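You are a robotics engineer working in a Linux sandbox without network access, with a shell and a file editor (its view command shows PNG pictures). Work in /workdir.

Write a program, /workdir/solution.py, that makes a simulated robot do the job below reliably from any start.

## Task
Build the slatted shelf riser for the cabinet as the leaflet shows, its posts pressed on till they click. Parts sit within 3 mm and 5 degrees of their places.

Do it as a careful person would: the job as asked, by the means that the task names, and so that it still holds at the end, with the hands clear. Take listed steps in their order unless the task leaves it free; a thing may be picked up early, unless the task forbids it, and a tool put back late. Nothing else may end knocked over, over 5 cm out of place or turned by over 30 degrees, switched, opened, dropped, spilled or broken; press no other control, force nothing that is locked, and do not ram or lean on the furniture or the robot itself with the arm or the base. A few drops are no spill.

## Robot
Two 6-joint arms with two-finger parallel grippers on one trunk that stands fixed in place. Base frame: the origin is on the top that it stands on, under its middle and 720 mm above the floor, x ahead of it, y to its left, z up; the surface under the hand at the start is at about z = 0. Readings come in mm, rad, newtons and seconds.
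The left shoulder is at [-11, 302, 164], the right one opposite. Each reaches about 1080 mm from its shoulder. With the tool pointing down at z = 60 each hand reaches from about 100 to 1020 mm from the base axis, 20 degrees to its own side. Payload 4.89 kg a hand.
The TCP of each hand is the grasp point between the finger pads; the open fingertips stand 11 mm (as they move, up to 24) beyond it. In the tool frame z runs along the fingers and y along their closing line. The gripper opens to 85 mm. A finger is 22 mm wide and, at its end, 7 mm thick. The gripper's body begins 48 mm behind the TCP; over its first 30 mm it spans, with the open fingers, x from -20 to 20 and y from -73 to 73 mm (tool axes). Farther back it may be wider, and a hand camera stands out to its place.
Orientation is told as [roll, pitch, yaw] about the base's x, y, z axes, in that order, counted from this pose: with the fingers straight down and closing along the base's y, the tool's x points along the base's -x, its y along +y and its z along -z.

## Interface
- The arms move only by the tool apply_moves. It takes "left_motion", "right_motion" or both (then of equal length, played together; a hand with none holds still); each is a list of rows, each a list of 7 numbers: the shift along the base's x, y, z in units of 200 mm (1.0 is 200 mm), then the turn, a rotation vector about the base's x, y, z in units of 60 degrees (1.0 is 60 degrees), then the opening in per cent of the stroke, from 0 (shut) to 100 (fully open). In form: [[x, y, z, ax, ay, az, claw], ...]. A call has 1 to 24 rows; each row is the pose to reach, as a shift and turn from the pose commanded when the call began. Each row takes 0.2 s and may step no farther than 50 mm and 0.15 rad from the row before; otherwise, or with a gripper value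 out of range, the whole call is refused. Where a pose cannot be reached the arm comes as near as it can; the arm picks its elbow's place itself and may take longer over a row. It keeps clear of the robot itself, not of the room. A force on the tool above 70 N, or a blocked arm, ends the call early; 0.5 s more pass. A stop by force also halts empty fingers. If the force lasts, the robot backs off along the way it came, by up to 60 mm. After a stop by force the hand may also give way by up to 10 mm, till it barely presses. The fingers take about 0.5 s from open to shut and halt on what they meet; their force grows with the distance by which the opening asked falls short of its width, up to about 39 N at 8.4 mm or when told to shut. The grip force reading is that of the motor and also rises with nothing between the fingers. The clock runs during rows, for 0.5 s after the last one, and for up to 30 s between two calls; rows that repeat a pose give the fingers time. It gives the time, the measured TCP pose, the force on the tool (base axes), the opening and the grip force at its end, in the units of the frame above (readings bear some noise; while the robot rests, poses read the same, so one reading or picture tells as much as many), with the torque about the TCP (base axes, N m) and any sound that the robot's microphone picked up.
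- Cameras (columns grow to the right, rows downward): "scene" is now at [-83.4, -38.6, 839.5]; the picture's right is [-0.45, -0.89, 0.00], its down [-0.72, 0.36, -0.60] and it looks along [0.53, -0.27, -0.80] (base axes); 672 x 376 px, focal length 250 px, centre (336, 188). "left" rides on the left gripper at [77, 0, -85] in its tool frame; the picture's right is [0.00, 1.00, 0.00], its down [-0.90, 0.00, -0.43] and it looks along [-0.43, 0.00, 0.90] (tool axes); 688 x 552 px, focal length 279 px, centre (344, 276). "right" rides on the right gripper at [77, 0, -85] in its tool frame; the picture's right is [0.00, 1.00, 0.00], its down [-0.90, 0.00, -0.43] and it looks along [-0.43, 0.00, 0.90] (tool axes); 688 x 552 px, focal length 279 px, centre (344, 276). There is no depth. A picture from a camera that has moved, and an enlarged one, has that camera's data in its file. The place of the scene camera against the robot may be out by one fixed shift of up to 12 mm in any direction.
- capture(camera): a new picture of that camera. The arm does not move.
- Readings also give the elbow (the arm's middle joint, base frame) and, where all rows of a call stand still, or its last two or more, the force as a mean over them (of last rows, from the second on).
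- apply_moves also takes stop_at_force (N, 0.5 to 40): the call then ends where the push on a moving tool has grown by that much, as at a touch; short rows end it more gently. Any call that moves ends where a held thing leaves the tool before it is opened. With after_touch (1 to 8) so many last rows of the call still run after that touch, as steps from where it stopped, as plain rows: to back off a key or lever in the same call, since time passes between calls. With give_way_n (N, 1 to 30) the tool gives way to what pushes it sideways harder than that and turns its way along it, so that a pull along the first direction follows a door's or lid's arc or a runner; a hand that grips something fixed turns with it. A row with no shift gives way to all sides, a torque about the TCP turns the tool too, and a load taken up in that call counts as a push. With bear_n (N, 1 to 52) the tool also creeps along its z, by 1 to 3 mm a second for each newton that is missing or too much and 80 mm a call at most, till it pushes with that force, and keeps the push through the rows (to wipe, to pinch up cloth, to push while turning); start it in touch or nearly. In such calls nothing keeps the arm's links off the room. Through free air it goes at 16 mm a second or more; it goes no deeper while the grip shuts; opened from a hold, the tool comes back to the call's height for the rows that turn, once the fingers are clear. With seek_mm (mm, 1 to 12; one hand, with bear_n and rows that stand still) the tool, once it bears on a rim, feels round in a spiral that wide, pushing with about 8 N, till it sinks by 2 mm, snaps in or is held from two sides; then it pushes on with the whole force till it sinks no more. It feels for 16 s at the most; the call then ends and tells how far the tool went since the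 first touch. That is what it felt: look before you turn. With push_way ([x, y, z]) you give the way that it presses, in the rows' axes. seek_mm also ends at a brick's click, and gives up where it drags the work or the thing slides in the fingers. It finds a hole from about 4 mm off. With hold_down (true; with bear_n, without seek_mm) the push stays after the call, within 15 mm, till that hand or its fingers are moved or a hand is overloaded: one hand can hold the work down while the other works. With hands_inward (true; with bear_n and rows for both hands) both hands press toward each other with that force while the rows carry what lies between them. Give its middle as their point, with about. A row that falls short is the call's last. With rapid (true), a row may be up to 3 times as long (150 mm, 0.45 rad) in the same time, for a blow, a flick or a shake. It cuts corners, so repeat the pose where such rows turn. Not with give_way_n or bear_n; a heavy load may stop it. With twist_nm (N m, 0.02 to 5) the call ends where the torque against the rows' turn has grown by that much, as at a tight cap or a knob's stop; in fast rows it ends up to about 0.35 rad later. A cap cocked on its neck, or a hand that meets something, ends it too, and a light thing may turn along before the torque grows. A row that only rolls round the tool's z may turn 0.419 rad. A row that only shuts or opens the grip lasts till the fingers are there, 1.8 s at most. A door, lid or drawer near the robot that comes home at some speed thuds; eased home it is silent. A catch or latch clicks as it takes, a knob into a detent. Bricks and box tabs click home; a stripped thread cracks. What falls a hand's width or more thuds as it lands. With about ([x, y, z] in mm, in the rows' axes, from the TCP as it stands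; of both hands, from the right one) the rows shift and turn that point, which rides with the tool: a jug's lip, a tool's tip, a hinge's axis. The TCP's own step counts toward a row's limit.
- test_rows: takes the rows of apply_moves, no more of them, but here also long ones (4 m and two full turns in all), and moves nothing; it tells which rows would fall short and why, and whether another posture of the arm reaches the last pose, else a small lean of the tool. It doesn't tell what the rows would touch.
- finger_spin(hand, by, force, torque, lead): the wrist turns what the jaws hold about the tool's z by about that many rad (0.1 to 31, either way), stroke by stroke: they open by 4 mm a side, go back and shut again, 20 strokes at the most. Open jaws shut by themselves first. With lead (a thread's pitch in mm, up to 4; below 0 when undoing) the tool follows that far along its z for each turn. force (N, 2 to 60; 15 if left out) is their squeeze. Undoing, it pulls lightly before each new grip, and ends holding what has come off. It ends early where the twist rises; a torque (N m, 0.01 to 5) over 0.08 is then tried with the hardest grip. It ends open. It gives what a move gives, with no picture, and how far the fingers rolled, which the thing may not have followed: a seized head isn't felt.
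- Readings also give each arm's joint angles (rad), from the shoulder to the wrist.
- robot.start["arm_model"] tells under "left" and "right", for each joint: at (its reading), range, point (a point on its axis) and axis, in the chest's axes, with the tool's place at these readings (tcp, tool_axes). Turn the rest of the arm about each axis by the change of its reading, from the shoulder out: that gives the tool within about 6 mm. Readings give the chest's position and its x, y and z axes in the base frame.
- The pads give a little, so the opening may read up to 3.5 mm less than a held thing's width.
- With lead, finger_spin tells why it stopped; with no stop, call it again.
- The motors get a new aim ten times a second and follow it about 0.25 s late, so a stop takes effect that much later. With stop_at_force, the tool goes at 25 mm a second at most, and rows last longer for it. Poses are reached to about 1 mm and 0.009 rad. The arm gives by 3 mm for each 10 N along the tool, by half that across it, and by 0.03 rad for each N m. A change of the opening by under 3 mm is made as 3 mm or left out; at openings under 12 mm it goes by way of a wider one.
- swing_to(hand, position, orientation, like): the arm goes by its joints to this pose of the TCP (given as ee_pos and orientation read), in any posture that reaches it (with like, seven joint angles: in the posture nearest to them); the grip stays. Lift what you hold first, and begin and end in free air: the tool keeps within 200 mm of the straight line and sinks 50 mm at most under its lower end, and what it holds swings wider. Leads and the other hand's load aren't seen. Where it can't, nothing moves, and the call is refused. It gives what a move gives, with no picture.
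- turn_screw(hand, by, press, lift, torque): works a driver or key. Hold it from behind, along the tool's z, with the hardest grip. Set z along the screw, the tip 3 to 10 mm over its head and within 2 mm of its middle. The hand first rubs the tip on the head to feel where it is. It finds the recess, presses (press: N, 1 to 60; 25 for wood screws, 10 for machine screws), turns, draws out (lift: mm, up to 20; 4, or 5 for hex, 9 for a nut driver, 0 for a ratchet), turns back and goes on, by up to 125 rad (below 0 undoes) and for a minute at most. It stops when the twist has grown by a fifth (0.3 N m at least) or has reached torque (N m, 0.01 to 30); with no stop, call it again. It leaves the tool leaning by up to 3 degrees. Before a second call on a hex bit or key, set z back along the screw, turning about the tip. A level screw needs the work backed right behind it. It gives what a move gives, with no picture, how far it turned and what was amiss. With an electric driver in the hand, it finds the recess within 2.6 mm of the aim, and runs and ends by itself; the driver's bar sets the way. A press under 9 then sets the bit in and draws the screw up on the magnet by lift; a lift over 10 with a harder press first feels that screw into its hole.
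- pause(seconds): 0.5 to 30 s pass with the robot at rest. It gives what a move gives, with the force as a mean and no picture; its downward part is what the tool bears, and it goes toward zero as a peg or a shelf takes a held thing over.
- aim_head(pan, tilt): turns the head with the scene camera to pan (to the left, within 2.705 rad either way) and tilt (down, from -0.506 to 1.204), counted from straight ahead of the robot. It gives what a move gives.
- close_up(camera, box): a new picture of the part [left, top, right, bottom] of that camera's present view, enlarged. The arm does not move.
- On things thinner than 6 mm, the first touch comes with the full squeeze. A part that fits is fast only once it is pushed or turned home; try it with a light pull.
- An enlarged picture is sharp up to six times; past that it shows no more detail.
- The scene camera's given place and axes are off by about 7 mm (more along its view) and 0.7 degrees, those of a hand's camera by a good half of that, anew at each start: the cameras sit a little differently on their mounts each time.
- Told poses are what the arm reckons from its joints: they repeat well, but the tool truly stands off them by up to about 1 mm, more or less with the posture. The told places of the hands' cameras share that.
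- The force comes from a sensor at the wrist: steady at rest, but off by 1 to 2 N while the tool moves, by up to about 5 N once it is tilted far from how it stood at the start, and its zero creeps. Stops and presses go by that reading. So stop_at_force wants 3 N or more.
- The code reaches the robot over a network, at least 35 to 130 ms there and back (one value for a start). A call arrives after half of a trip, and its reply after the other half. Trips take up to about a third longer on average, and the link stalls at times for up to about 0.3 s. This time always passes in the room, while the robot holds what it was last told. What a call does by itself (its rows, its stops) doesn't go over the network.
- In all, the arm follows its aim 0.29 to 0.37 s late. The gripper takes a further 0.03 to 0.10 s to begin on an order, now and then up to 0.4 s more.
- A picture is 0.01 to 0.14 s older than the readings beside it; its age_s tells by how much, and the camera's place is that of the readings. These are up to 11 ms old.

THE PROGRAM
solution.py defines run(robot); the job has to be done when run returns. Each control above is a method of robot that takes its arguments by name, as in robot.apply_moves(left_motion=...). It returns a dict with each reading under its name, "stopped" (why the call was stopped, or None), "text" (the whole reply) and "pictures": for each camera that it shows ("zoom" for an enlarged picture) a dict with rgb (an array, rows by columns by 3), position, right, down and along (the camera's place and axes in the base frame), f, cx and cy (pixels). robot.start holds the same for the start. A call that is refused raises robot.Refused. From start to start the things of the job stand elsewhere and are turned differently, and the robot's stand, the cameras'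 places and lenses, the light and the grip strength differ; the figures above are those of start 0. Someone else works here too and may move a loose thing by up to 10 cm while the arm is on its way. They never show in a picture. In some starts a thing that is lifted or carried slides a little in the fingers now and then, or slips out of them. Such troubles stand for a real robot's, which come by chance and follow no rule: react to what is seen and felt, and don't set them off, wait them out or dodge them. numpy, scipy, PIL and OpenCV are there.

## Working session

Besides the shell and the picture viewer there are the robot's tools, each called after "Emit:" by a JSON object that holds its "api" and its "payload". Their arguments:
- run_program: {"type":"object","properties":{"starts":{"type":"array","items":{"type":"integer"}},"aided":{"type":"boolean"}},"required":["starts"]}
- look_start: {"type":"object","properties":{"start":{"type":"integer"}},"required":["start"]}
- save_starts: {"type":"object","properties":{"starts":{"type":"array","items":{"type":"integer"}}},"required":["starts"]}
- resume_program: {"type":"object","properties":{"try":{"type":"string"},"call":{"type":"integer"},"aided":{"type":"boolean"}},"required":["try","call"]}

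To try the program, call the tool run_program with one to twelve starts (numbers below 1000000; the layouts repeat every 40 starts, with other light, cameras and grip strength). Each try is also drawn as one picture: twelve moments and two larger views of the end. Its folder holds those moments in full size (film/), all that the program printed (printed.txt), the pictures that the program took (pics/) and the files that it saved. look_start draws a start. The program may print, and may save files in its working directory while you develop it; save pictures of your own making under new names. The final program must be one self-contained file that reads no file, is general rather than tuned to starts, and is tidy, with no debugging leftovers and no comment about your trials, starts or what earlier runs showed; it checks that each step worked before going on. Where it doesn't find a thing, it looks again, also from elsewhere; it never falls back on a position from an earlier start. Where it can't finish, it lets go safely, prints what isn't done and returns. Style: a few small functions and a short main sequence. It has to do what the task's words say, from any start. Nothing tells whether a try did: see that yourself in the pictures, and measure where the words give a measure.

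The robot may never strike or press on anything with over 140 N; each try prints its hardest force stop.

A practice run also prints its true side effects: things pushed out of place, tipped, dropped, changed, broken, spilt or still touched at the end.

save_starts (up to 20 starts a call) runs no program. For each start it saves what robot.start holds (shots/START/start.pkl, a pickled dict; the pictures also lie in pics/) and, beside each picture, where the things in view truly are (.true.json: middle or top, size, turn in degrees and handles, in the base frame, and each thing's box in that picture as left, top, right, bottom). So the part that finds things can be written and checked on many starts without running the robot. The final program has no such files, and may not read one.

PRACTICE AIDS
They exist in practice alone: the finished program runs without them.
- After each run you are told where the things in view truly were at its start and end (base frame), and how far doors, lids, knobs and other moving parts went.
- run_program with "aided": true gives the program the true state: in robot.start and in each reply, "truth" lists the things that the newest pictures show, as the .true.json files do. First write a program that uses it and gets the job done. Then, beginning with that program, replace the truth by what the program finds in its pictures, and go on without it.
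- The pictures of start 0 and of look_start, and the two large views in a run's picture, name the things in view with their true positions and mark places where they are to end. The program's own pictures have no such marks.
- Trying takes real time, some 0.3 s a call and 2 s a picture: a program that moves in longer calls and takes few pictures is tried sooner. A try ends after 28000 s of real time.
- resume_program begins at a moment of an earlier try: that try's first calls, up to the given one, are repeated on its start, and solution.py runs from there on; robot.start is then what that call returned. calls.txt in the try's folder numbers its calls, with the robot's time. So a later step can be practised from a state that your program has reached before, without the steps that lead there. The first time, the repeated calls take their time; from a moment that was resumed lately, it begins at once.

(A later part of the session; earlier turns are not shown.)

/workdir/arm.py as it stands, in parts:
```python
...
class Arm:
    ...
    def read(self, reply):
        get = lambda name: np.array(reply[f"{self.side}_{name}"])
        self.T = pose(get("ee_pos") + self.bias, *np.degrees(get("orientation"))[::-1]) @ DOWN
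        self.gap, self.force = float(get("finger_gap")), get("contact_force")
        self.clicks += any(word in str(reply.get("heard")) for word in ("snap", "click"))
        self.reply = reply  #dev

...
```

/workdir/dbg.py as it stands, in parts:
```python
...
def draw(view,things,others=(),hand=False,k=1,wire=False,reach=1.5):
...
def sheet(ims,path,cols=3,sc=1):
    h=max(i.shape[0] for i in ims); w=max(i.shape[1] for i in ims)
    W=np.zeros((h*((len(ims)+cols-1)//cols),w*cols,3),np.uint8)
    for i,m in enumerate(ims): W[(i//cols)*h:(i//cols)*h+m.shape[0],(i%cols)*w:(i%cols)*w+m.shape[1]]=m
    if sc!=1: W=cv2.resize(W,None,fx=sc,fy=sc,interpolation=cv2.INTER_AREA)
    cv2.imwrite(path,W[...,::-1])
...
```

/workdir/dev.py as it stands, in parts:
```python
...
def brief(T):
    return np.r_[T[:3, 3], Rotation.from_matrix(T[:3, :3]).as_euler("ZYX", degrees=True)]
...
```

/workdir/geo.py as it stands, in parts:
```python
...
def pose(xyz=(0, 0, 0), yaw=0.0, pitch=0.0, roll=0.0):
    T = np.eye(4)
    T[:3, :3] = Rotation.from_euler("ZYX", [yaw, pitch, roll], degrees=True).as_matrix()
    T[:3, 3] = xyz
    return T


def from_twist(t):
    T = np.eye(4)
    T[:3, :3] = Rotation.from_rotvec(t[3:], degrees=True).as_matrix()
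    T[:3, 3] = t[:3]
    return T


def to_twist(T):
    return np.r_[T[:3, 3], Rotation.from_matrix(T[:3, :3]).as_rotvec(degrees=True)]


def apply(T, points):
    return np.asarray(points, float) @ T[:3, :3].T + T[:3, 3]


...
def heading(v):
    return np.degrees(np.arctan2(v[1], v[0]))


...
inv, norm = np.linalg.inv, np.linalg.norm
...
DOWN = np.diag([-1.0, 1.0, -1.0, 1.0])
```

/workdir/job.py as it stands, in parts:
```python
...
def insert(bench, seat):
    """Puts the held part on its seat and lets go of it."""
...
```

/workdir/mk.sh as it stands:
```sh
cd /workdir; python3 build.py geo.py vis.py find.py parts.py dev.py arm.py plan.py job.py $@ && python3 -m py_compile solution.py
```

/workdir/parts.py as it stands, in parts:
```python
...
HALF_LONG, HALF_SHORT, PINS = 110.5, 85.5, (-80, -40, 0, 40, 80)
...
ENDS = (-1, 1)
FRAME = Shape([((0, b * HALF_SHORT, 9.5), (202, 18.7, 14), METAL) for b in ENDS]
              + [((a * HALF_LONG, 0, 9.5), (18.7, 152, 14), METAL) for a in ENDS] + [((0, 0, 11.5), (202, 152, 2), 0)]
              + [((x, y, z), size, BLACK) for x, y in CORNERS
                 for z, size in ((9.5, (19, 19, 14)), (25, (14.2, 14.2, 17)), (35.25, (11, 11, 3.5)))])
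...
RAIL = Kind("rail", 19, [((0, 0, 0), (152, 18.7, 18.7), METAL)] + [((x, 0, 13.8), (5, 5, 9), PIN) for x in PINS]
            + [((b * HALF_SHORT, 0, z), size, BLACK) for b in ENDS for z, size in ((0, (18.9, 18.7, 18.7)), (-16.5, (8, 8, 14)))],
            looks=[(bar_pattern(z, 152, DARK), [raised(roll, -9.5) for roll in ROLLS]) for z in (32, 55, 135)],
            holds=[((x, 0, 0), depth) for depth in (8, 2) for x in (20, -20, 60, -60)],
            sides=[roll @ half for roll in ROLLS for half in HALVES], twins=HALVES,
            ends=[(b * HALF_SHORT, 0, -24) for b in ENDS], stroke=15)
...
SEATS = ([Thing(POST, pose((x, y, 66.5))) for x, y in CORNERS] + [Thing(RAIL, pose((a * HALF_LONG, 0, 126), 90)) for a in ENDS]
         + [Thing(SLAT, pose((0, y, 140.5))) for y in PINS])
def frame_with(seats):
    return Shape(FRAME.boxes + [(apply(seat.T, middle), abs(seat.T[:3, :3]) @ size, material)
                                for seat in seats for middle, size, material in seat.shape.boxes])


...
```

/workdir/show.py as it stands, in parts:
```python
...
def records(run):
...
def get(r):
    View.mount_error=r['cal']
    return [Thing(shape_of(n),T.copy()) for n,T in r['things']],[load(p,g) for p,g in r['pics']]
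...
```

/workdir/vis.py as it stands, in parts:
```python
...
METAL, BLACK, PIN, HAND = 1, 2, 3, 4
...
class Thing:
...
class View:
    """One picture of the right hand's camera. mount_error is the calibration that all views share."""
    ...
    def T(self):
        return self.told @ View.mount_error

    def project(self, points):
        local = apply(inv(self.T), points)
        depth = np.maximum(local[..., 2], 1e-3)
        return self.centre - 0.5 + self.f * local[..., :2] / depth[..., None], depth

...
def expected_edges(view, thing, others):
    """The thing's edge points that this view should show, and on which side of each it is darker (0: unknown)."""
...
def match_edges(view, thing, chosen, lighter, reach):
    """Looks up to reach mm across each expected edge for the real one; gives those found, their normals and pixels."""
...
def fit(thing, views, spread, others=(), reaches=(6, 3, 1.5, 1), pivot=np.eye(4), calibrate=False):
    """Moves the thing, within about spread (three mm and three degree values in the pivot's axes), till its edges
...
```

View /tmp/o.png

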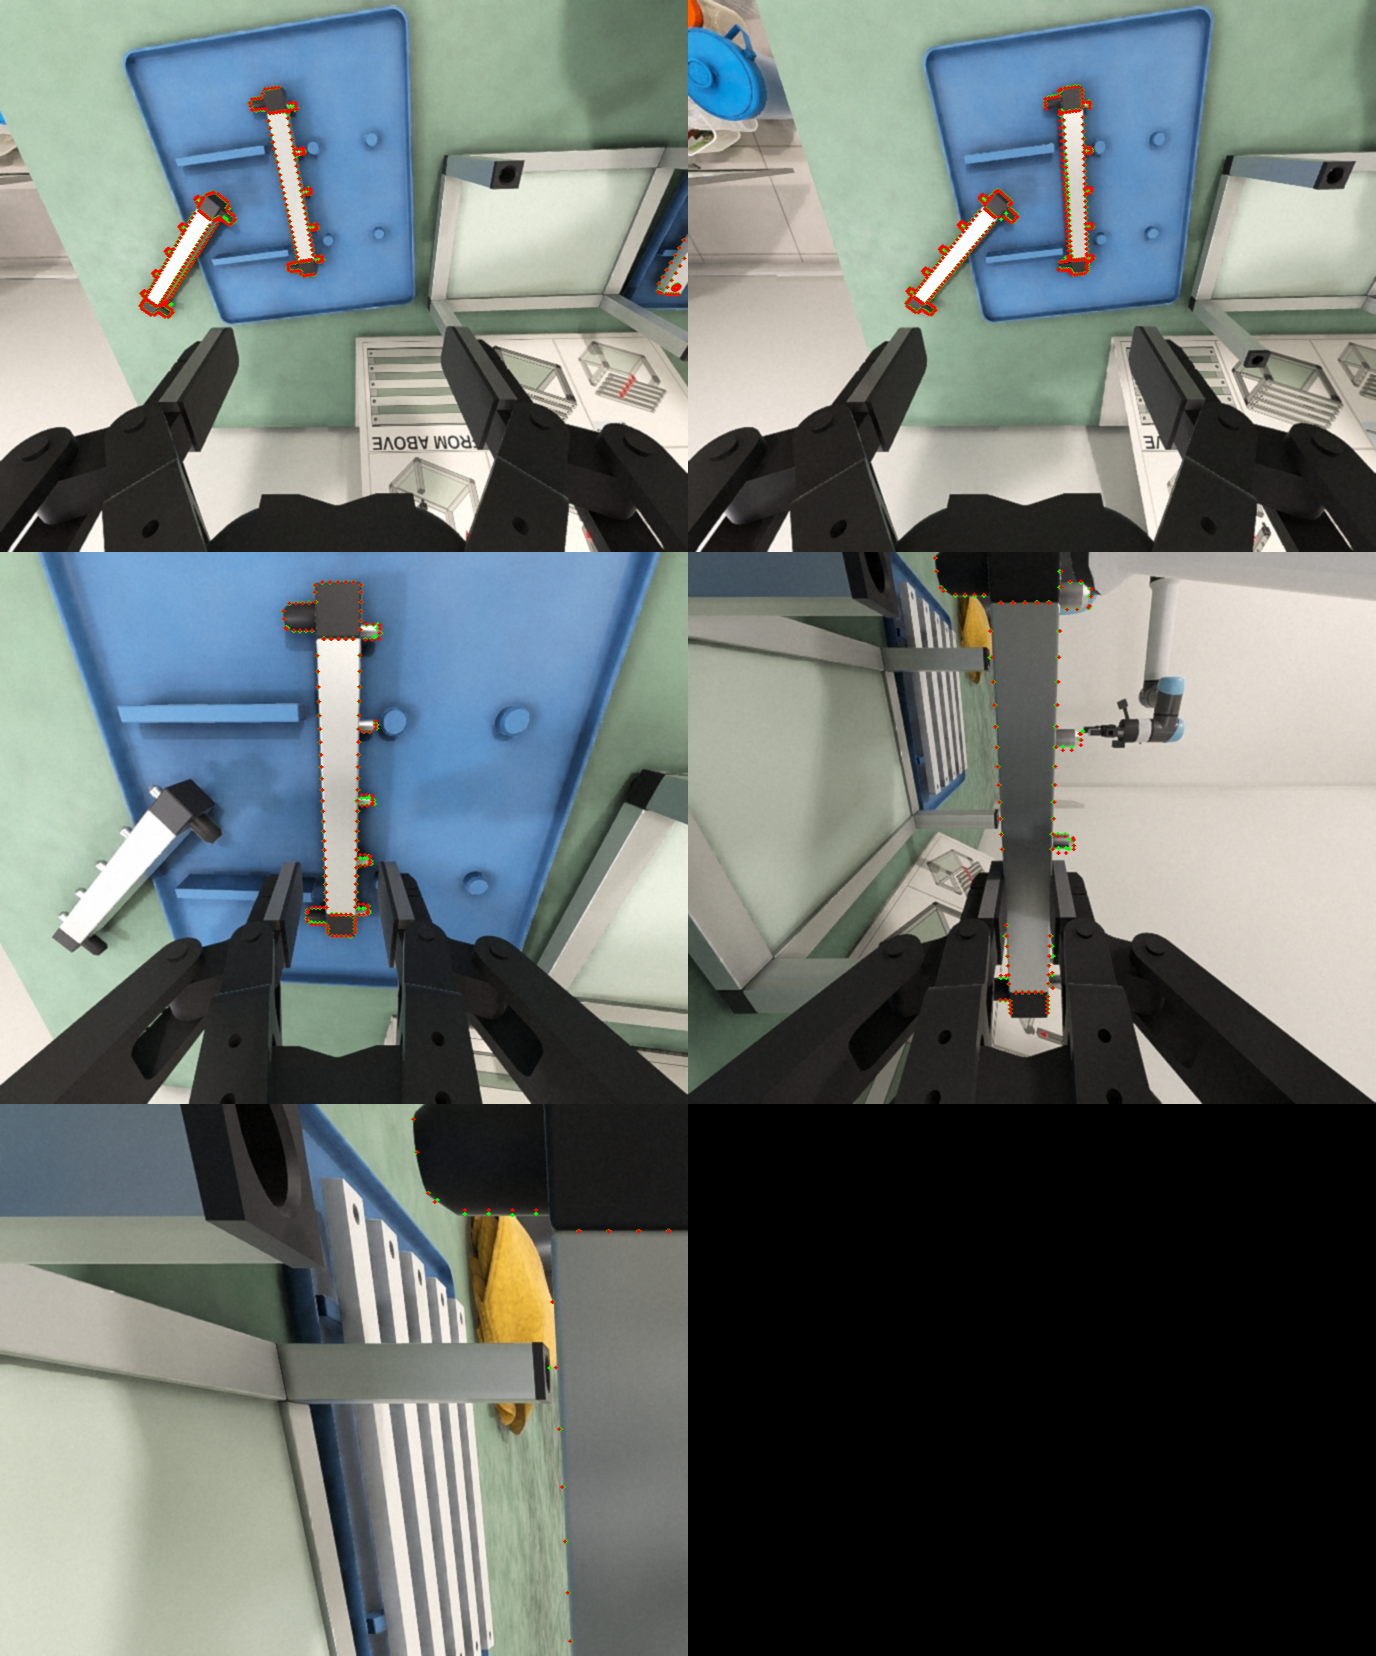

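```bash
cd /workdir; cat > /tmp/rect.py <<'E'
import sys; sys.path.insert(0,'/workdir')
from show import *
R=records('013_start37')
ims=[]
for i,vi,x0 in ((49,0,-1),(49,1,-1),(33,0,-1),(33,0,1)):
    th,vs=get(R[i]); t=th[0]; v=vs[vi]
    k=8
    xs=np.arange(30,102,1/k)*x0; zs=np.arange(-30,26,1/k)
    G=np.dstack([*np.meshgrid(xs,[0]*len(zs)),np.meshgrid(xs,zs)[1]])
    px=v.project(apply(t.T,G))[0].astype(np.float32)
    im=np.clip(cv2.remap(v.rgb,px,None,cv2.INTER_CUBIC)*1.3,0,255).astype(np.uint8).copy()
    for x in range(30,102,5): cv2.line(im,((x-30)*k,0),((x-30)*k,6+6*(x%10==0)),(255,0,0)); 
    for z in range(-30,26,5): cv2.line(im,(0,(z+30)*k),(6+6*(z%10==0),(z+30)*k),(255,0,0))
    for x in range(30,102,5):
        for z in range(-30,26,5): cv2.circle(im,((x-30)*k,(z+30)*k),1,(255,255,0),-1)
    ims.append(im)
sheet(ims,'/tmp/o.png',2)
E
python3 /tmp/rect.py
```

```text
(no output)
```

View /tmp/o.png

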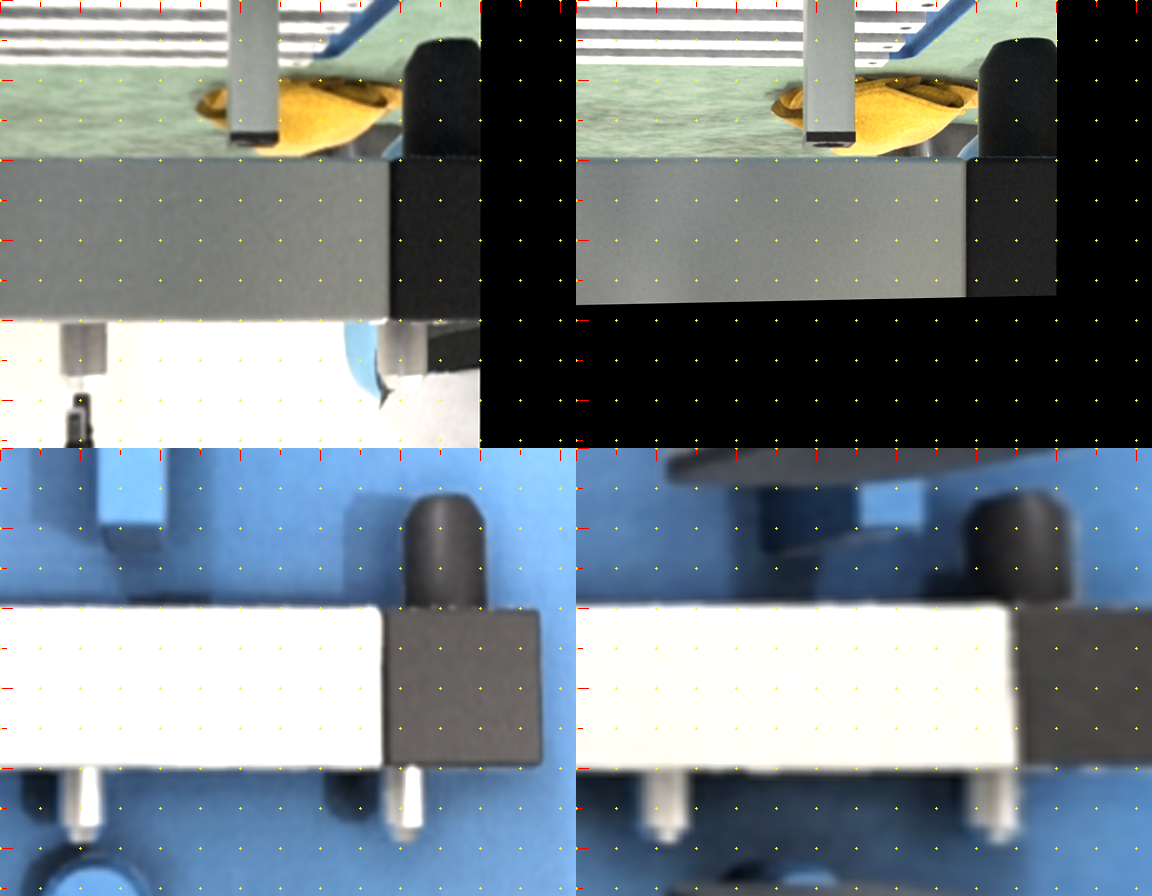

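```bash
cd /workdir; python3 - <<'E'
s=open('parts.py').read()
s=s.replace("""            + [((b * HALF_SHORT, 0, z), size, BLACK) for b in ENDS for z, size in ((0, (18.9, 18.7, 18.7)), (-16.5, (8, 8, 14)))],""",
"""            + [((b * HALF_SHORT, 0, z), size, BLACK) for b in ENDS
               for z, size in ((0, (18.9, 18.7, 18.7)), (-15.5, (9.5, 3.9, 12)), (-15.5, (3.9, 9.5, 12)), (-23, (5.5, 5.5, 3)))],""")
open('parts.py','w').write(s)
E
cat > /tmp/t1.py <<'E'
import sys; sys.path.insert(0,'/workdir')
from show import *
for run in ('013_start37','013_start2','013_start7','013_start22'):
    R=records(run)
    for i,r in enumerate(R):
        if r['tag']=='take' and r['things'][0][0]=='rail' and R[i+1]['tag']=='hand':
            th,vs=get(R[i+1]); part=th[0]; fr=get(R[i+3])[0][0]
            tool=vs[0].tool
            grip=inv(part.T)@tool
            # nominal start: the grip implied by the pick
            print(run,i,'grip',brief(grip@DOWN).round(1))
            for spread,reaches in (((0.3,0.4,0.5,0.3,0.5,0.3),(2,1)),((0.7,0.4,0.7,0.3,3,0.3),(3,2,1,1)),((1.5,0.4,1.5,0.3,4,0.3),(4,2,1,1)),((2,0.4,6,0.3,10,0.3),(12,8,5,3,1.5,1))):
                p=Thing(RAIL,part.T.copy()); sh=fit(p,vs,spread,[fr],reaches,pivot=grip)
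                d=apply(inv(tool),apply(p.T,RAIL.ends))-apply(inv(tool),apply(part.T,RAIL.ends))
                print('   ',round(sh,2),to_twist(inv(tool)@p.T@grip),'ends',d.ravel())
            if run=='013_start37':
                j=i+1
                while R[j+3]['tag']=='hand': j+=3
                t2,v2=get(R[j]); print('    final',to_twist(inv(v2[0].tool)@t2[0].T@grip))
E
python3 /tmp/t1.py
```

```text
013_start37 33 grip [ 20.1 -18.   -0.2   1.    0.1  90. ]
    0.86 [ 0.41 -0.02  0.33  0.   -0.56 -0.04] ends [ 0.2  -0.09  1.36  0.23  0.02 -0.32]
    0.83 [ 0.89 -0.04  0.6   0.01 -1.14 -0.07] ends [ 0.45 -0.17  2.7   0.54  0.03 -0.72]
    0.83 [ 0.96 -0.04  0.66  0.03 -1.23 -0.08] ends [ 0.48 -0.2   2.9   0.58  0.05 -0.77]
    0.83 [ 0.98 -0.04  0.67  0.03 -1.25 -0.08] ends [ 0.49 -0.2   2.94  0.59  0.05 -0.78]
    final [ 0.91 -0.    0.72  0.01 -1.11 -0.11]
013_start37 55 grip [-19.7 -16.8  -0.3   0.1   0.1  90.1]
    0.77 [ 0.08  0.01 -0.11  0.04 -0.03  0.01] ends [ 0.07  0.01 -0.09  0.07 -0.01 -0.18]
    0.77 [ 0.09  0.02 -0.15  0.05 -0.07  0.01] ends [ 0.07  0.02 -0.09  0.07 -0.02 -0.3 ]
    0.77 [ 0.09  0.02 -0.19  0.04 -0.06  0.01] ends [ 0.08  0.02 -0.14  0.08 -0.01 -0.32]
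    0.73 [ 0.15  0.05 -0.65  0.04 -0.51 -0.03] ends [-0.02  0.   -0.08 -0.01  0.1  -1.6 ]
    final [ 0.09  0.   -0.37  0.16 -0.15 -0.22]
013_start37 85 grip [ 15.4 -17.4  -0.2 -14.8   0.1  90. ]
    0.73 [ 0.04  0.01  0.05  0.02 -0.11 -0.03] ends [ 0.04 -0.04  0.23 -0.04  0.02 -0.07]
    0.84 [ 0.15 -0.03  0.35 -0.   -0.39 -0.07] ends [ 0.18 -0.15  1.04 -0.11  0.04 -0.08]
    0.8 [ 0.13 -0.03  0.31 -0.01 -0.34 -0.05] ends [ 0.16 -0.13  0.91 -0.1   0.03 -0.06]
    0.81 [ 0.22 -0.05  0.46  0.01 -0.49 -0.1 ] ends [ 0.25 -0.22  1.33 -0.11  0.06 -0.09]
    final [ 0.03 -0.01 -0.04  0.06  0.03 -0.11]
013_start37 107 grip [ 24.9 -19.9   0.   16.3   0.1  90. ]
    0.58 [ 0.3   0.11  0.96 -0.08 -1.31  0.05] ends [-0.85  0.27  3.28  0.29  0.06 -0.46]
    0.8 [ 1.71  0.1   1.24  0.1  -2.61  0.02] ends [-0.67  0.05  5.72  1.69  0.08 -1.72]
    0.81 [ 1.99 -0.03  1.32  0.14 -2.86  0.06] ends [-0.62 -0.05  6.21  1.99 -0.09 -1.93]
    0.82 [ 2.01 -0.05  1.33  0.14 -2.88  0.08] ends [-0.6  -0.04  6.25  2.02 -0.14 -1.93]
    final [ 1.99  0.23  1.27  0.32 -2.93 -0.06]
013_start37 129 grip [-25.2 -18.8  -0.2 -14.2   0.1  90. ]
    0.84 [-0.07 -0.    0.14  0.04 -0.05 -0.02] ends [-0.08 -0.03  0.18 -0.12  0.01  0.04]
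    0.84 [-0.08 -0.    0.17  0.04 -0.07 -0.03] ends [-0.1  -0.03  0.23 -0.15  0.02  0.03]
    0.84 [-0.09 -0.    0.19  0.04 -0.08 -0.03] ends [-0.1  -0.04  0.26 -0.16  0.01  0.04]
    0.84 [-0.09 -0.    0.2   0.04 -0.08 -0.03] ends [-0.1  -0.04  0.27 -0.16  0.01  0.04]
    final [-0.08  0.02  0.23  0.12 -0.1  -0.05]
013_start37 151 grip [-14.3 -19.2  -0.1  14.9   0.1  90.1]
    0.87 [ 0.05  0.03 -0.    0.06 -0.1  -0.02] ends [-0.03 -0.03  0.08  0.05  0.08 -0.2 ]
    0.87 [ 0.1   0.04 -0.05  0.07 -0.22 -0.03] ends [-0.05 -0.04  0.16  0.12  0.1  -0.47]
    0.87 [ 0.11  0.04 -0.07  0.07 -0.24 -0.03] ends [-0.05 -0.04  0.16  0.13  0.1  -0.51]
    0.87 [ 0.11  0.04 -0.07  0.07 -0.23 -0.03] ends [-0.05 -0.04  0.17  0.13  0.1  -0.51]Traceback (most recent call last):
  File "/tmp/t1.py", line 18, in <module>
    while R[j+3]['tag']=='hand': j+=3
          ~^^^^^
IndexError: list index out of range
```

```bash
cd /workdir; sed -i "s/for run in ('013_start37',/for run in (/; s/r\['things'\]\[0\]\[0\]=='rail'/r['things'][0][0] in sys.argv[1:]/; s/Thing(RAIL,/Thing(part.shape,/; s/RAIL.ends/part.shape.ends/g" /tmp/t1.py; sed -i 's/((0.7,0.4,0.7,0.3,3,0.3),(3,2,1,1)),((1.5,0.4,1.5,0.3,4,0.3),(4,2,1,1))/((1,0.4,1,0.3,3,0.3),(4,2,1,1))/' /tmp/t1.py; python3 /tmp/t1.py rail; python3 /tmp/t1.py post | head -32
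```

```text
013_start2 28 grip [19.6 -0.3 15.1 -0.2  0.2 -0. ]
    0.69 [ 0.01  0.07  0.04 -0.    0.03 -0.05] ends [ 0.03 -0.02 -0.02  0.03  0.12  0.07]
    0.69 [-0.    0.1   0.12 -0.01  0.08 -0.07] ends [ 0.06 -0.03 -0.04  0.06  0.19  0.21]
    0.73 [ 0.02  0.1  -0.06 -0.02 -0.05 -0.07] ends [-0.01 -0.02  0.03 -0.01  0.19 -0.11]
013_start2 33 grip [  -3.8  -16.4    0.1 -134.8   -0.3  -90.3]
    0.75 [ 0.02  0.05 -0.15 -0.09  0.01  0.03] ends [ 0.02  0.14 -0.18 -0.01  0.01 -0.21]
    0.75 [ 0.02  0.06 -0.17 -0.1   0.01  0.03] ends [ 0.01  0.15 -0.2  -0.01  0.01 -0.22]
    0.54 [-0.44  0.11 -0.9  -0.11 -0.53 -0.02] ends [-1.07  0.25 -1.37  0.05 -0.01 -0.25]
013_start7 32 grip [-19.5   0.1  15.7 179.9   0.1  -0.1]
    0.76 [ 0.04  0.01  0.04 -0.07 -0.07 -0.02] ends [-0.01  0.08 -0.04 -0.01  0.02  0.17]
    0.81 [ 0.06  0.02  0.07 -0.05 -0.11 -0.02] ends [-0.01  0.09 -0.06 -0.02  0.02  0.27]
    0.79 [ 0.07  0.02  0.08 -0.07 -0.13 -0.03] ends [-0.02  0.09 -0.07 -0.02  0.02  0.31]
013_start7 37 grip [20.2 -0.2 15.6  0.   0.3 -0. ]
    0.74 [ 0.02  0.02 -0.01  0.01 -0.04 -0.01] ends [-0.01 -0.    0.06 -0.01  0.02 -0.06]
    0.74 [ 0.02  0.02 -0.01  0.01 -0.05 -0.01] ends [-0.01 -0.    0.08 -0.01  0.02 -0.07]
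    0.74 [ 0.02  0.02 -0.01  0.01 -0.05 -0.01] ends [-0.01 -0.    0.09 -0.01  0.02 -0.07]
013_start22 34 grip [19.9 -0.4 14.8  0.   0.6 -0.2]
    0.79 [ 0.05  0.    0.02 -0.12 -0.09 -0.01] ends [-0.01  0.07  0.18 -0.01  0.1  -0.08]
    0.79 [ 0.07  0.    0.04 -0.12 -0.13 -0.01] ends [-0.01  0.07  0.26 -0.01  0.1  -0.11]
    0.78 [ 0.08  0.02  0.04 -0.12 -0.13 -0.02] ends [-0.02  0.06  0.28 -0.01  0.13 -0.12]
013_start22 39 grip [-20.    0.3  16.  179.9   1.6   0. ]
    0.67 [ 0.34  0.09  0.52 -0.   -0.71  0.11] ends [-0.13 -0.03 -0.31 -0.2   0.3   1.81]
    0.77 [ 1.73  0.14  1.85 -0.01 -2.99  0.02] ends [-0.17  0.12 -1.68 -0.65  0.19  7.24]
    0.77 [ 1.77  0.15  1.97 -0.01 -3.06  0.02] ends [-0.17  0.13 -1.65 -0.67  0.2   7.48]
013_start2 6 grip [ -0.2   0.1  40.5 -90.   -0.   -0. ]
    0.75 [-0.06  0.06  0.07  0.04  0.02 -0.03] ends [-0.02 -0.01  0.07]
    0.78 [-0.32  0.04  0.42  0.03  0.12 -0.03] ends [-0.13 -0.02  0.42]
    0.84 [-1.34 -0.07  1.8  -0.03  0.48 -0.04] ends [-0.58 -0.03  1.79]
013_start2 10 grip [ -0.1  -0.   39.9 -90.   -0.4   0.1]
    0.84 [ 0.    0.06 -0.01  0.03  0.04 -0.01] ends [ 0.07  0.01 -0.01]
    0.84 [ 0.06  0.07 -0.09  0.03  0.03 -0.01] ends [ 0.1   0.03 -0.09]
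    0.84 [ 0.08  0.07 -0.12  0.04  0.01 -0.01] ends [ 0.1   0.01 -0.12]
013_start2 14 grip [  0.2  -0.5  42.5 -90.    0.1   0. ]
    0.81 [-0.08 -0.01  0.16 -0.04 -0.66 -0.02] ends [-1.15  0.05  0.15]
    0.36 [-0.06  0.13  0.06 -0.03 -1.11 -0.  ] ends [-1.84  0.18  0.05]
    0.43 [ 0.44  0.13 -0.4  -0.02 -0.48 -0.  ] ends [-0.34  0.16 -0.41]
013_start2 18 grip [ 0.1 -0.2 40.8  0.   0.3  0. ]
    0.67 [-0.1   0.02 -0.01  0.06 -0.48  0.  ] ends [-0.85 -0.07 -0.02]
    0.67 [-0.25 -0.05 -0.12  0.01 -1.72  0.  ] ends [-2.97 -0.07 -0.17]
    0.67 [-0.45 -0.04  0.02  0.01 -2.1   0.  ] ends [-3.78 -0.05 -0.05]
013_start7 10 grip [ -0.1   0.6  40.2 -90.    0.   -0.2]
    0.91 [-0.01 -0.04  0.04 -0.05 -0.    0.01] ends [-0.01  0.04  0.04]
    0.91 [-0.07 -0.04  0.12 -0.05  0.02  0.01] ends [-0.04  0.04  0.12]
    0.87 [-0.22 -0.03  0.31 -0.05  0.08  0.01] ends [-0.1   0.05  0.31]
013_start7 14 grip [-0.  -0.1 39.7  0.   0.  -0.2]
    0.67 [ 0.02  0.08 -0.07 -0.01 -0.15  0.02] ends [-0.22  0.09 -0.07]
    0.67 [-0.05 -0.08 -0.33  0.01 -1.42  0.01] ends [-2.28 -0.09 -0.36]
    0.67 [ 0.16 -0.04 -0.56 -0.   -1.45  0.01] ends [-2.1  -0.03 -0.59]
013_start7 18 grip [ 1.   0.2 42.8  0.  14.9  0. ]
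    0.67 [ 0.08 -0.03 -0.07  0.01  0.    0.02] ends [ 0.09 -0.05 -0.07]
    0.67 [ 0.47 -0.1  -0.57 -0.04 -0.09 -0.  ] ends [ 0.34 -0.04 -0.6 ]
    0.67 [ 1.12 -0.16 -1.34 -0.03 -0.22 -0.01] ends [ 0.78 -0.11 -1.43]
013_start7 22 grip [ -0.2   0.3  40.9 -90.   -0.5  -0. ]
    0.92 [ 0.01 -0.13 -0.07  0.01 -0.12 -0.02] ends [-0.18 -0.16 -0.07]
    0.91 [-0.05 -0.03 -0.39 -0.09 -1.61 -0.01] ends [-2.61  0.11 -0.41]
    0.91 [ 0.27 -0.07 -0.73 -0.08 -1.56 -0.02] ends [-2.21  0.05 -0.75]
```

```bash
cd /workdir; python3 show.py 013_start16 | cut -c1-700; python3 - <<'E'
from show import *
R=records('013_start16')
i=[k for k,r in enumerate(R) if r['tag']=='take'][-1]
ims=[]
th,vs=get(R[i]); ims+=[draw(vs[0],th)]
th,vs=get(R[i-1]); ims+=[draw(vs[0],th)]
th,vs=get(R[i+1]); th[0].shape=frame_with(SEATS[:4]); ims+=[draw(v,th) for v in vs]
sheet(ims,'/tmp/o.png',2)
E
```

```text
0:frame(005) 1:frame(019) 2:frame(019) 3:loose(005) 4:frame(039) 5:frame(055) 6:frame(071) 7:frame(087) 8:take(094) 9:hand(100) 10:hand(100) 11:near(100) 12:take(115) 13:hand(122) 14:hand(122) 15:near(122) 16:take(135) 17:hand(142) 18:hand(142) 19:near(142) 20:take(156) 21:hand(162) 22:hand(162) 23:near(162) 24:frame(176) 25:check(176) 26:check(176) 27:check(176) 28:check(176) 29:loose(182) 30:take(189) 31:hand(194) 32:hand(194) 33:near(194) 34:loose(207) 35:take(274) 36:frame(279) 37:frame(279) 38:frame(279) 39:frame(279) 40:frame(279) 41:frame(279) 42:frame(314) 43:frame(314) 44:frame(314) 45:frame(314) 46:frame(314) 47:frame(314) 48:frame(348) 49:frame(348) 50:frame(348) 51:frame(348) 52:
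```

View /tmp/o.png

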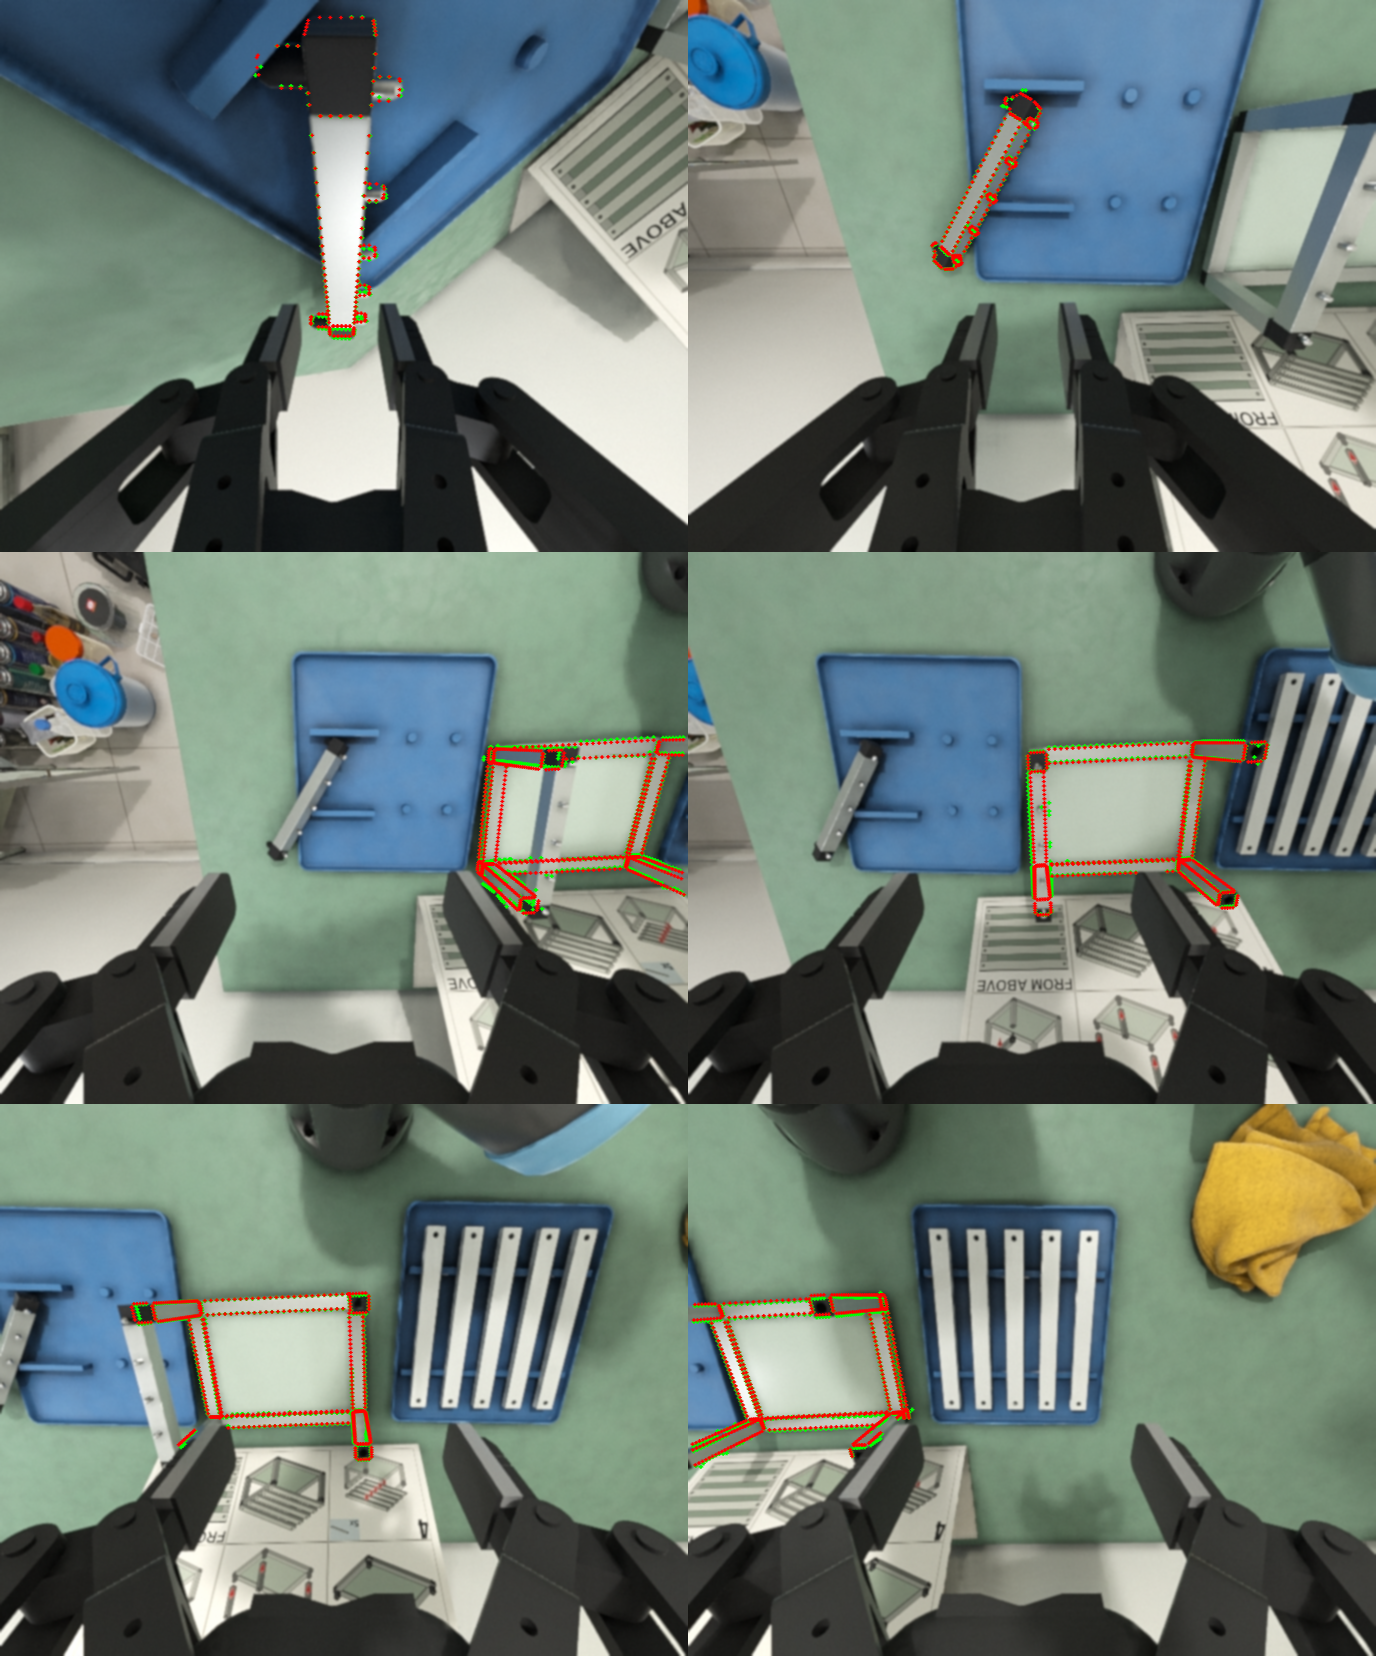

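```bash
cd /workdir; cat > /tmp/lens.py <<'E'
import sys; sys.path.insert(0,'/workdir')
from show import *
from scipy.optimize import least_squares
L=np.zeros(4)
def project(self,points):
    local=apply(inv(self.T),points); depth=np.maximum(local[...,2],1e-3)
    u=local[...,:2]/depth[...,None]; r2=np.minimum((u**2).sum(-1),3)[...,None]
    return self.centre-0.5+L[2:]+self.f*(1+L[0])*u*(1+L[1]*r2),depth
def rays(self,pixels):
    d=(pixels+0.5-self.centre-L[2:])/self.f/(1+L[0]); u=d
    for _ in range(4): u=d/(1+L[1]*np.minimum((u**2).sum(-1),3)[...,None])
    return np.c_[u,np.ones(len(pixels))]@self.T[:3,:3].T
View.project=project; View.rays=rays
for run in sys.argv[1:]:
    R=records(run)
    i=[k for k,r in enumerate(R) if r['tag']=='loose'][0]
    for mask in ((0,0,0,0),(1,0,0,0),(1,1,0,0),(1,1,1,1)):
        L[:]=0
        _,vs=get(R[i]); fr=Thing(FRAME,R[i-1]['things'][0][1].copy())
        x=np.r_[fr.T[0,3],fr.T[1,3],heading(fr.T[:3,0]),to_twist(View.mount_error),0,0,0,0]
        def setx(x):
            fr.T=pose((x[0],x[1],0),x[2]); View.mount_error=from_twist(x[3:9]); L[:]=x[9:]*mask*np.array([.01,.01,1,1])
        for reach in (4,3,2,1.5):
            setx(x); M=[(v,*match_edges(v,fr,*e,reach)) for v in vs for e in [expected_edges(v,fr,[])] if len(e[0])]
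            def res(x):
                setx(x); return np.r_[np.concatenate([((v.project(apply(fr.T,FRAME.points[c]))[0]-t)*n).sum(1) for v,c,n,t in M]),x[3:6]/4,x[6:9]/.4,x[9:]/5]
            s=least_squares(res,x,loss='cauchy',f_scale=0.6); x=s.x
        r=res(x)
        print(run,vs[0].f,mask,x,'med',np.median(abs(r)).round(3),'in',(abs(r)<0.8).mean().round(2))
E
python3 /tmp/lens.py 013_start16 013_start7 013_start22 013_start37 013_start2 013_start18
```

```text
013_start16 278.9 (0, 0, 0, 0) [ 336.56 -496.92   87.19    2.39    4.34    7.91    0.41   -0.19    0.42    0.      0.      0.      0.  ] med 0.344 in 0.78
013_start16 278.9 (1, 0, 0, 0) [ 336.56 -496.91   87.19    2.39    4.29    8.28    0.4    -0.19    0.42   -0.11    0.      0.      0.  ] med 0.348 in 0.78
013_start16 278.9 (1, 1, 0, 0) [ 336.6  -496.92   87.2     2.4     4.26    7.23    0.39   -0.19    0.41    0.4    -0.27    0.      0.  ] med 0.321 in 0.78
013_start16 278.9 (1, 1, 1, 1) [ 336.58 -496.91   87.21    2.08    4.75    5.21    0.15   -0.2     0.41    0.88   -0.32   -0.37    1.63] med 0.31 in 0.78
013_start7 278.9 (0, 0, 0, 0) [ 237.23 -400.14   94.46   -0.82   -0.72    0.26   -0.08    0.47    0.01    0.      0.      0.      0.  ] med 0.305 in 0.8
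013_start7 278.9 (1, 0, 0, 0) [ 237.22 -400.13   94.46   -0.79   -0.9     0.87   -0.11    0.47    0.01   -0.21    0.      0.      0.  ] med 0.297 in 0.8
013_start7 278.9 (1, 1, 0, 0) [ 237.25 -400.12   94.46   -0.73   -1.28    1.     -0.17    0.46    0.01   -0.18   -0.14    0.      0.  ] med 0.297 in 0.8
013_start7 278.9 (1, 1, 1, 1) [ 237.21 -400.11   94.46   -1.25   -0.62   -0.33   -0.32    0.43    0.01    0.16   -0.24   -0.61    1.33] med 0.295 in 0.8
013_start22 278.9 (0, 0, 0, 0) [ 331.74 -445.84   87.91   -0.77   -1.62   -3.37   -0.15   -0.04    0.1     0.      0.      0.      0.  ] med 0.345 in 0.78
013_start22 278.9 (1, 0, 0, 0) [ 331.74 -445.84   87.91   -0.78   -1.68   -3.1    -0.16   -0.04    0.1    -0.08    0.      0.      0.  ] med 0.345 in 0.78
013_start22 278.9 (1, 1, 0, 0) [ 331.75 -445.86   87.9    -0.72   -1.69   -3.97   -0.16   -0.05    0.11    0.37   -0.42    0.      0.  ] med 0.323 in 0.78
013_start22 278.9 (1, 1, 1, 1) [ 331.73 -445.86   87.92   -1.09   -1.42   -5.81   -0.42   -0.08    0.11    0.8    -0.46   -0.46    1.5 ] med 0.315 in 0.78
013_start37 278.9 (0, 0, 0, 0) [ 340.38 -451.15   89.97    0.91    1.91    4.72    0.24    0.29    0.27    0.      0.      0.      0.  ] med 0.284 in 0.81
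013_start37 278.9 (1, 0, 0, 0) [ 340.36 -451.16   89.97    0.92    1.83    5.53    0.23    0.29    0.27   -0.24    0.      0.      0.  ] med 0.285 in 0.81
013_start37 278.9 (1, 1, 0, 0) [ 340.38 -451.16   89.97    0.95    1.78    5.12    0.22    0.29    0.27   -0.02   -0.15    0.      0.  ] med 0.288 in 0.82
013_start37 278.9 (1, 1, 1, 1) [ 340.36 -451.16   89.97    0.93    2.03    3.92    0.08    0.28    0.27    0.26   -0.18   -0.03    0.91] med 0.287 in 0.82
013_start2 278.9 (0, 0, 0, 0) [ 356.72 -461.88  171.79    3.06    2.03   -4.3     0.15    0.07    0.26    0.      0.      0.      0.  ] med 0.292 in 0.79
013_start2 278.9 (1, 0, 0, 0) [ 356.72 -461.87  171.79    3.05    2.02   -4.46    0.15    0.07    0.26    0.05    0.      0.      0.  ] med 0.289 in 0.79
013_start2 278.9 (1, 1, 0, 0) [ 356.71 -461.88  171.78    3.25    1.89   -4.93    0.13    0.04    0.25    0.3    -0.2     0.      0.  ] med 0.284 in 0.79
013_start2 278.9 (1, 1, 1, 1) [ 356.71 -461.88  171.79    3.08    2.27   -6.7    -0.07    0.02    0.25    0.74   -0.26   -0.24    1.29] med 0.282 in 0.8
013_start18 278.9 (0, 0, 0, 0) [ 304.96 -471.95    8.93    3.55   -1.28    0.42    0.22    0.      0.1     0.      0.      0.      0.  ] med 0.273 in 0.81
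013_start18 278.9 (1, 0, 0, 0) [ 304.95 -471.94    8.93    3.51   -1.17   -0.06    0.23    0.01    0.1     0.15    0.      0.      0.  ] med 0.275 in 0.81
013_start18 278.9 (1, 1, 0, 0) [ 304.97 -471.95    8.93    3.67   -1.46   -0.55    0.19   -0.01    0.1     0.4    -0.17    0.      0.  ] med 0.271 in 0.81
013_start18 278.9 (1, 1, 1, 1) [ 304.96 -471.95    8.92    3.9    -1.18   -1.32    0.11   -0.01    0.1     0.58   -0.2     0.23    0.63] med 0.268 in 0.82
```

```bash
cd /workdir; sed -n 24,40p runs/013_start22/calls.txt | cut -c1-200; ls runs/013_start22/pics | grep png | head -16 | tr '\n' ' '; python3 - <<'E'
from dbg import *
ps=[p for p in sorted(glob.glob('runs/013_start22/pics/*right.png'))][7:11]
print(ps)
sheet([np.array(Image.open(p).convert('RGB')) for p in ps],'/tmp/o.png',2,0.7)
E
```

```text
24 43.8 s apply_moves
25 43.9 s capture
26 47.0 s apply_moves
27 48.5 s apply_moves
28 52.5 s apply_moves
29 54.0 s apply_moves
30 54.0 s test_rows
31 56.7 s apply_moves
32 56.7 s capture
33 56.8 s test_rows
34 58.8 s apply_moves
35 58.9 s capture
36 61.7 s apply_moves
37 63.4 s apply_moves
38 63.4 s test_rows
39 66.5 s apply_moves
40 66.5 s capture
000_left.png 000_right.png 000_scene.png 005_right.png 008_right.png 012_right.png 015_right.png 019_right.png 022_right.png 026_right.png 030_right.png 039_right.png 043_right.png 049_right.png 052_right.png 056_right.png ['runs/013_start22/pics/026_right.png', 'runs/013_start22/pics/030_right.png', 'runs/013_start22/pics/039_right.png', 'runs/013_start22/pics/043_right.png']
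```

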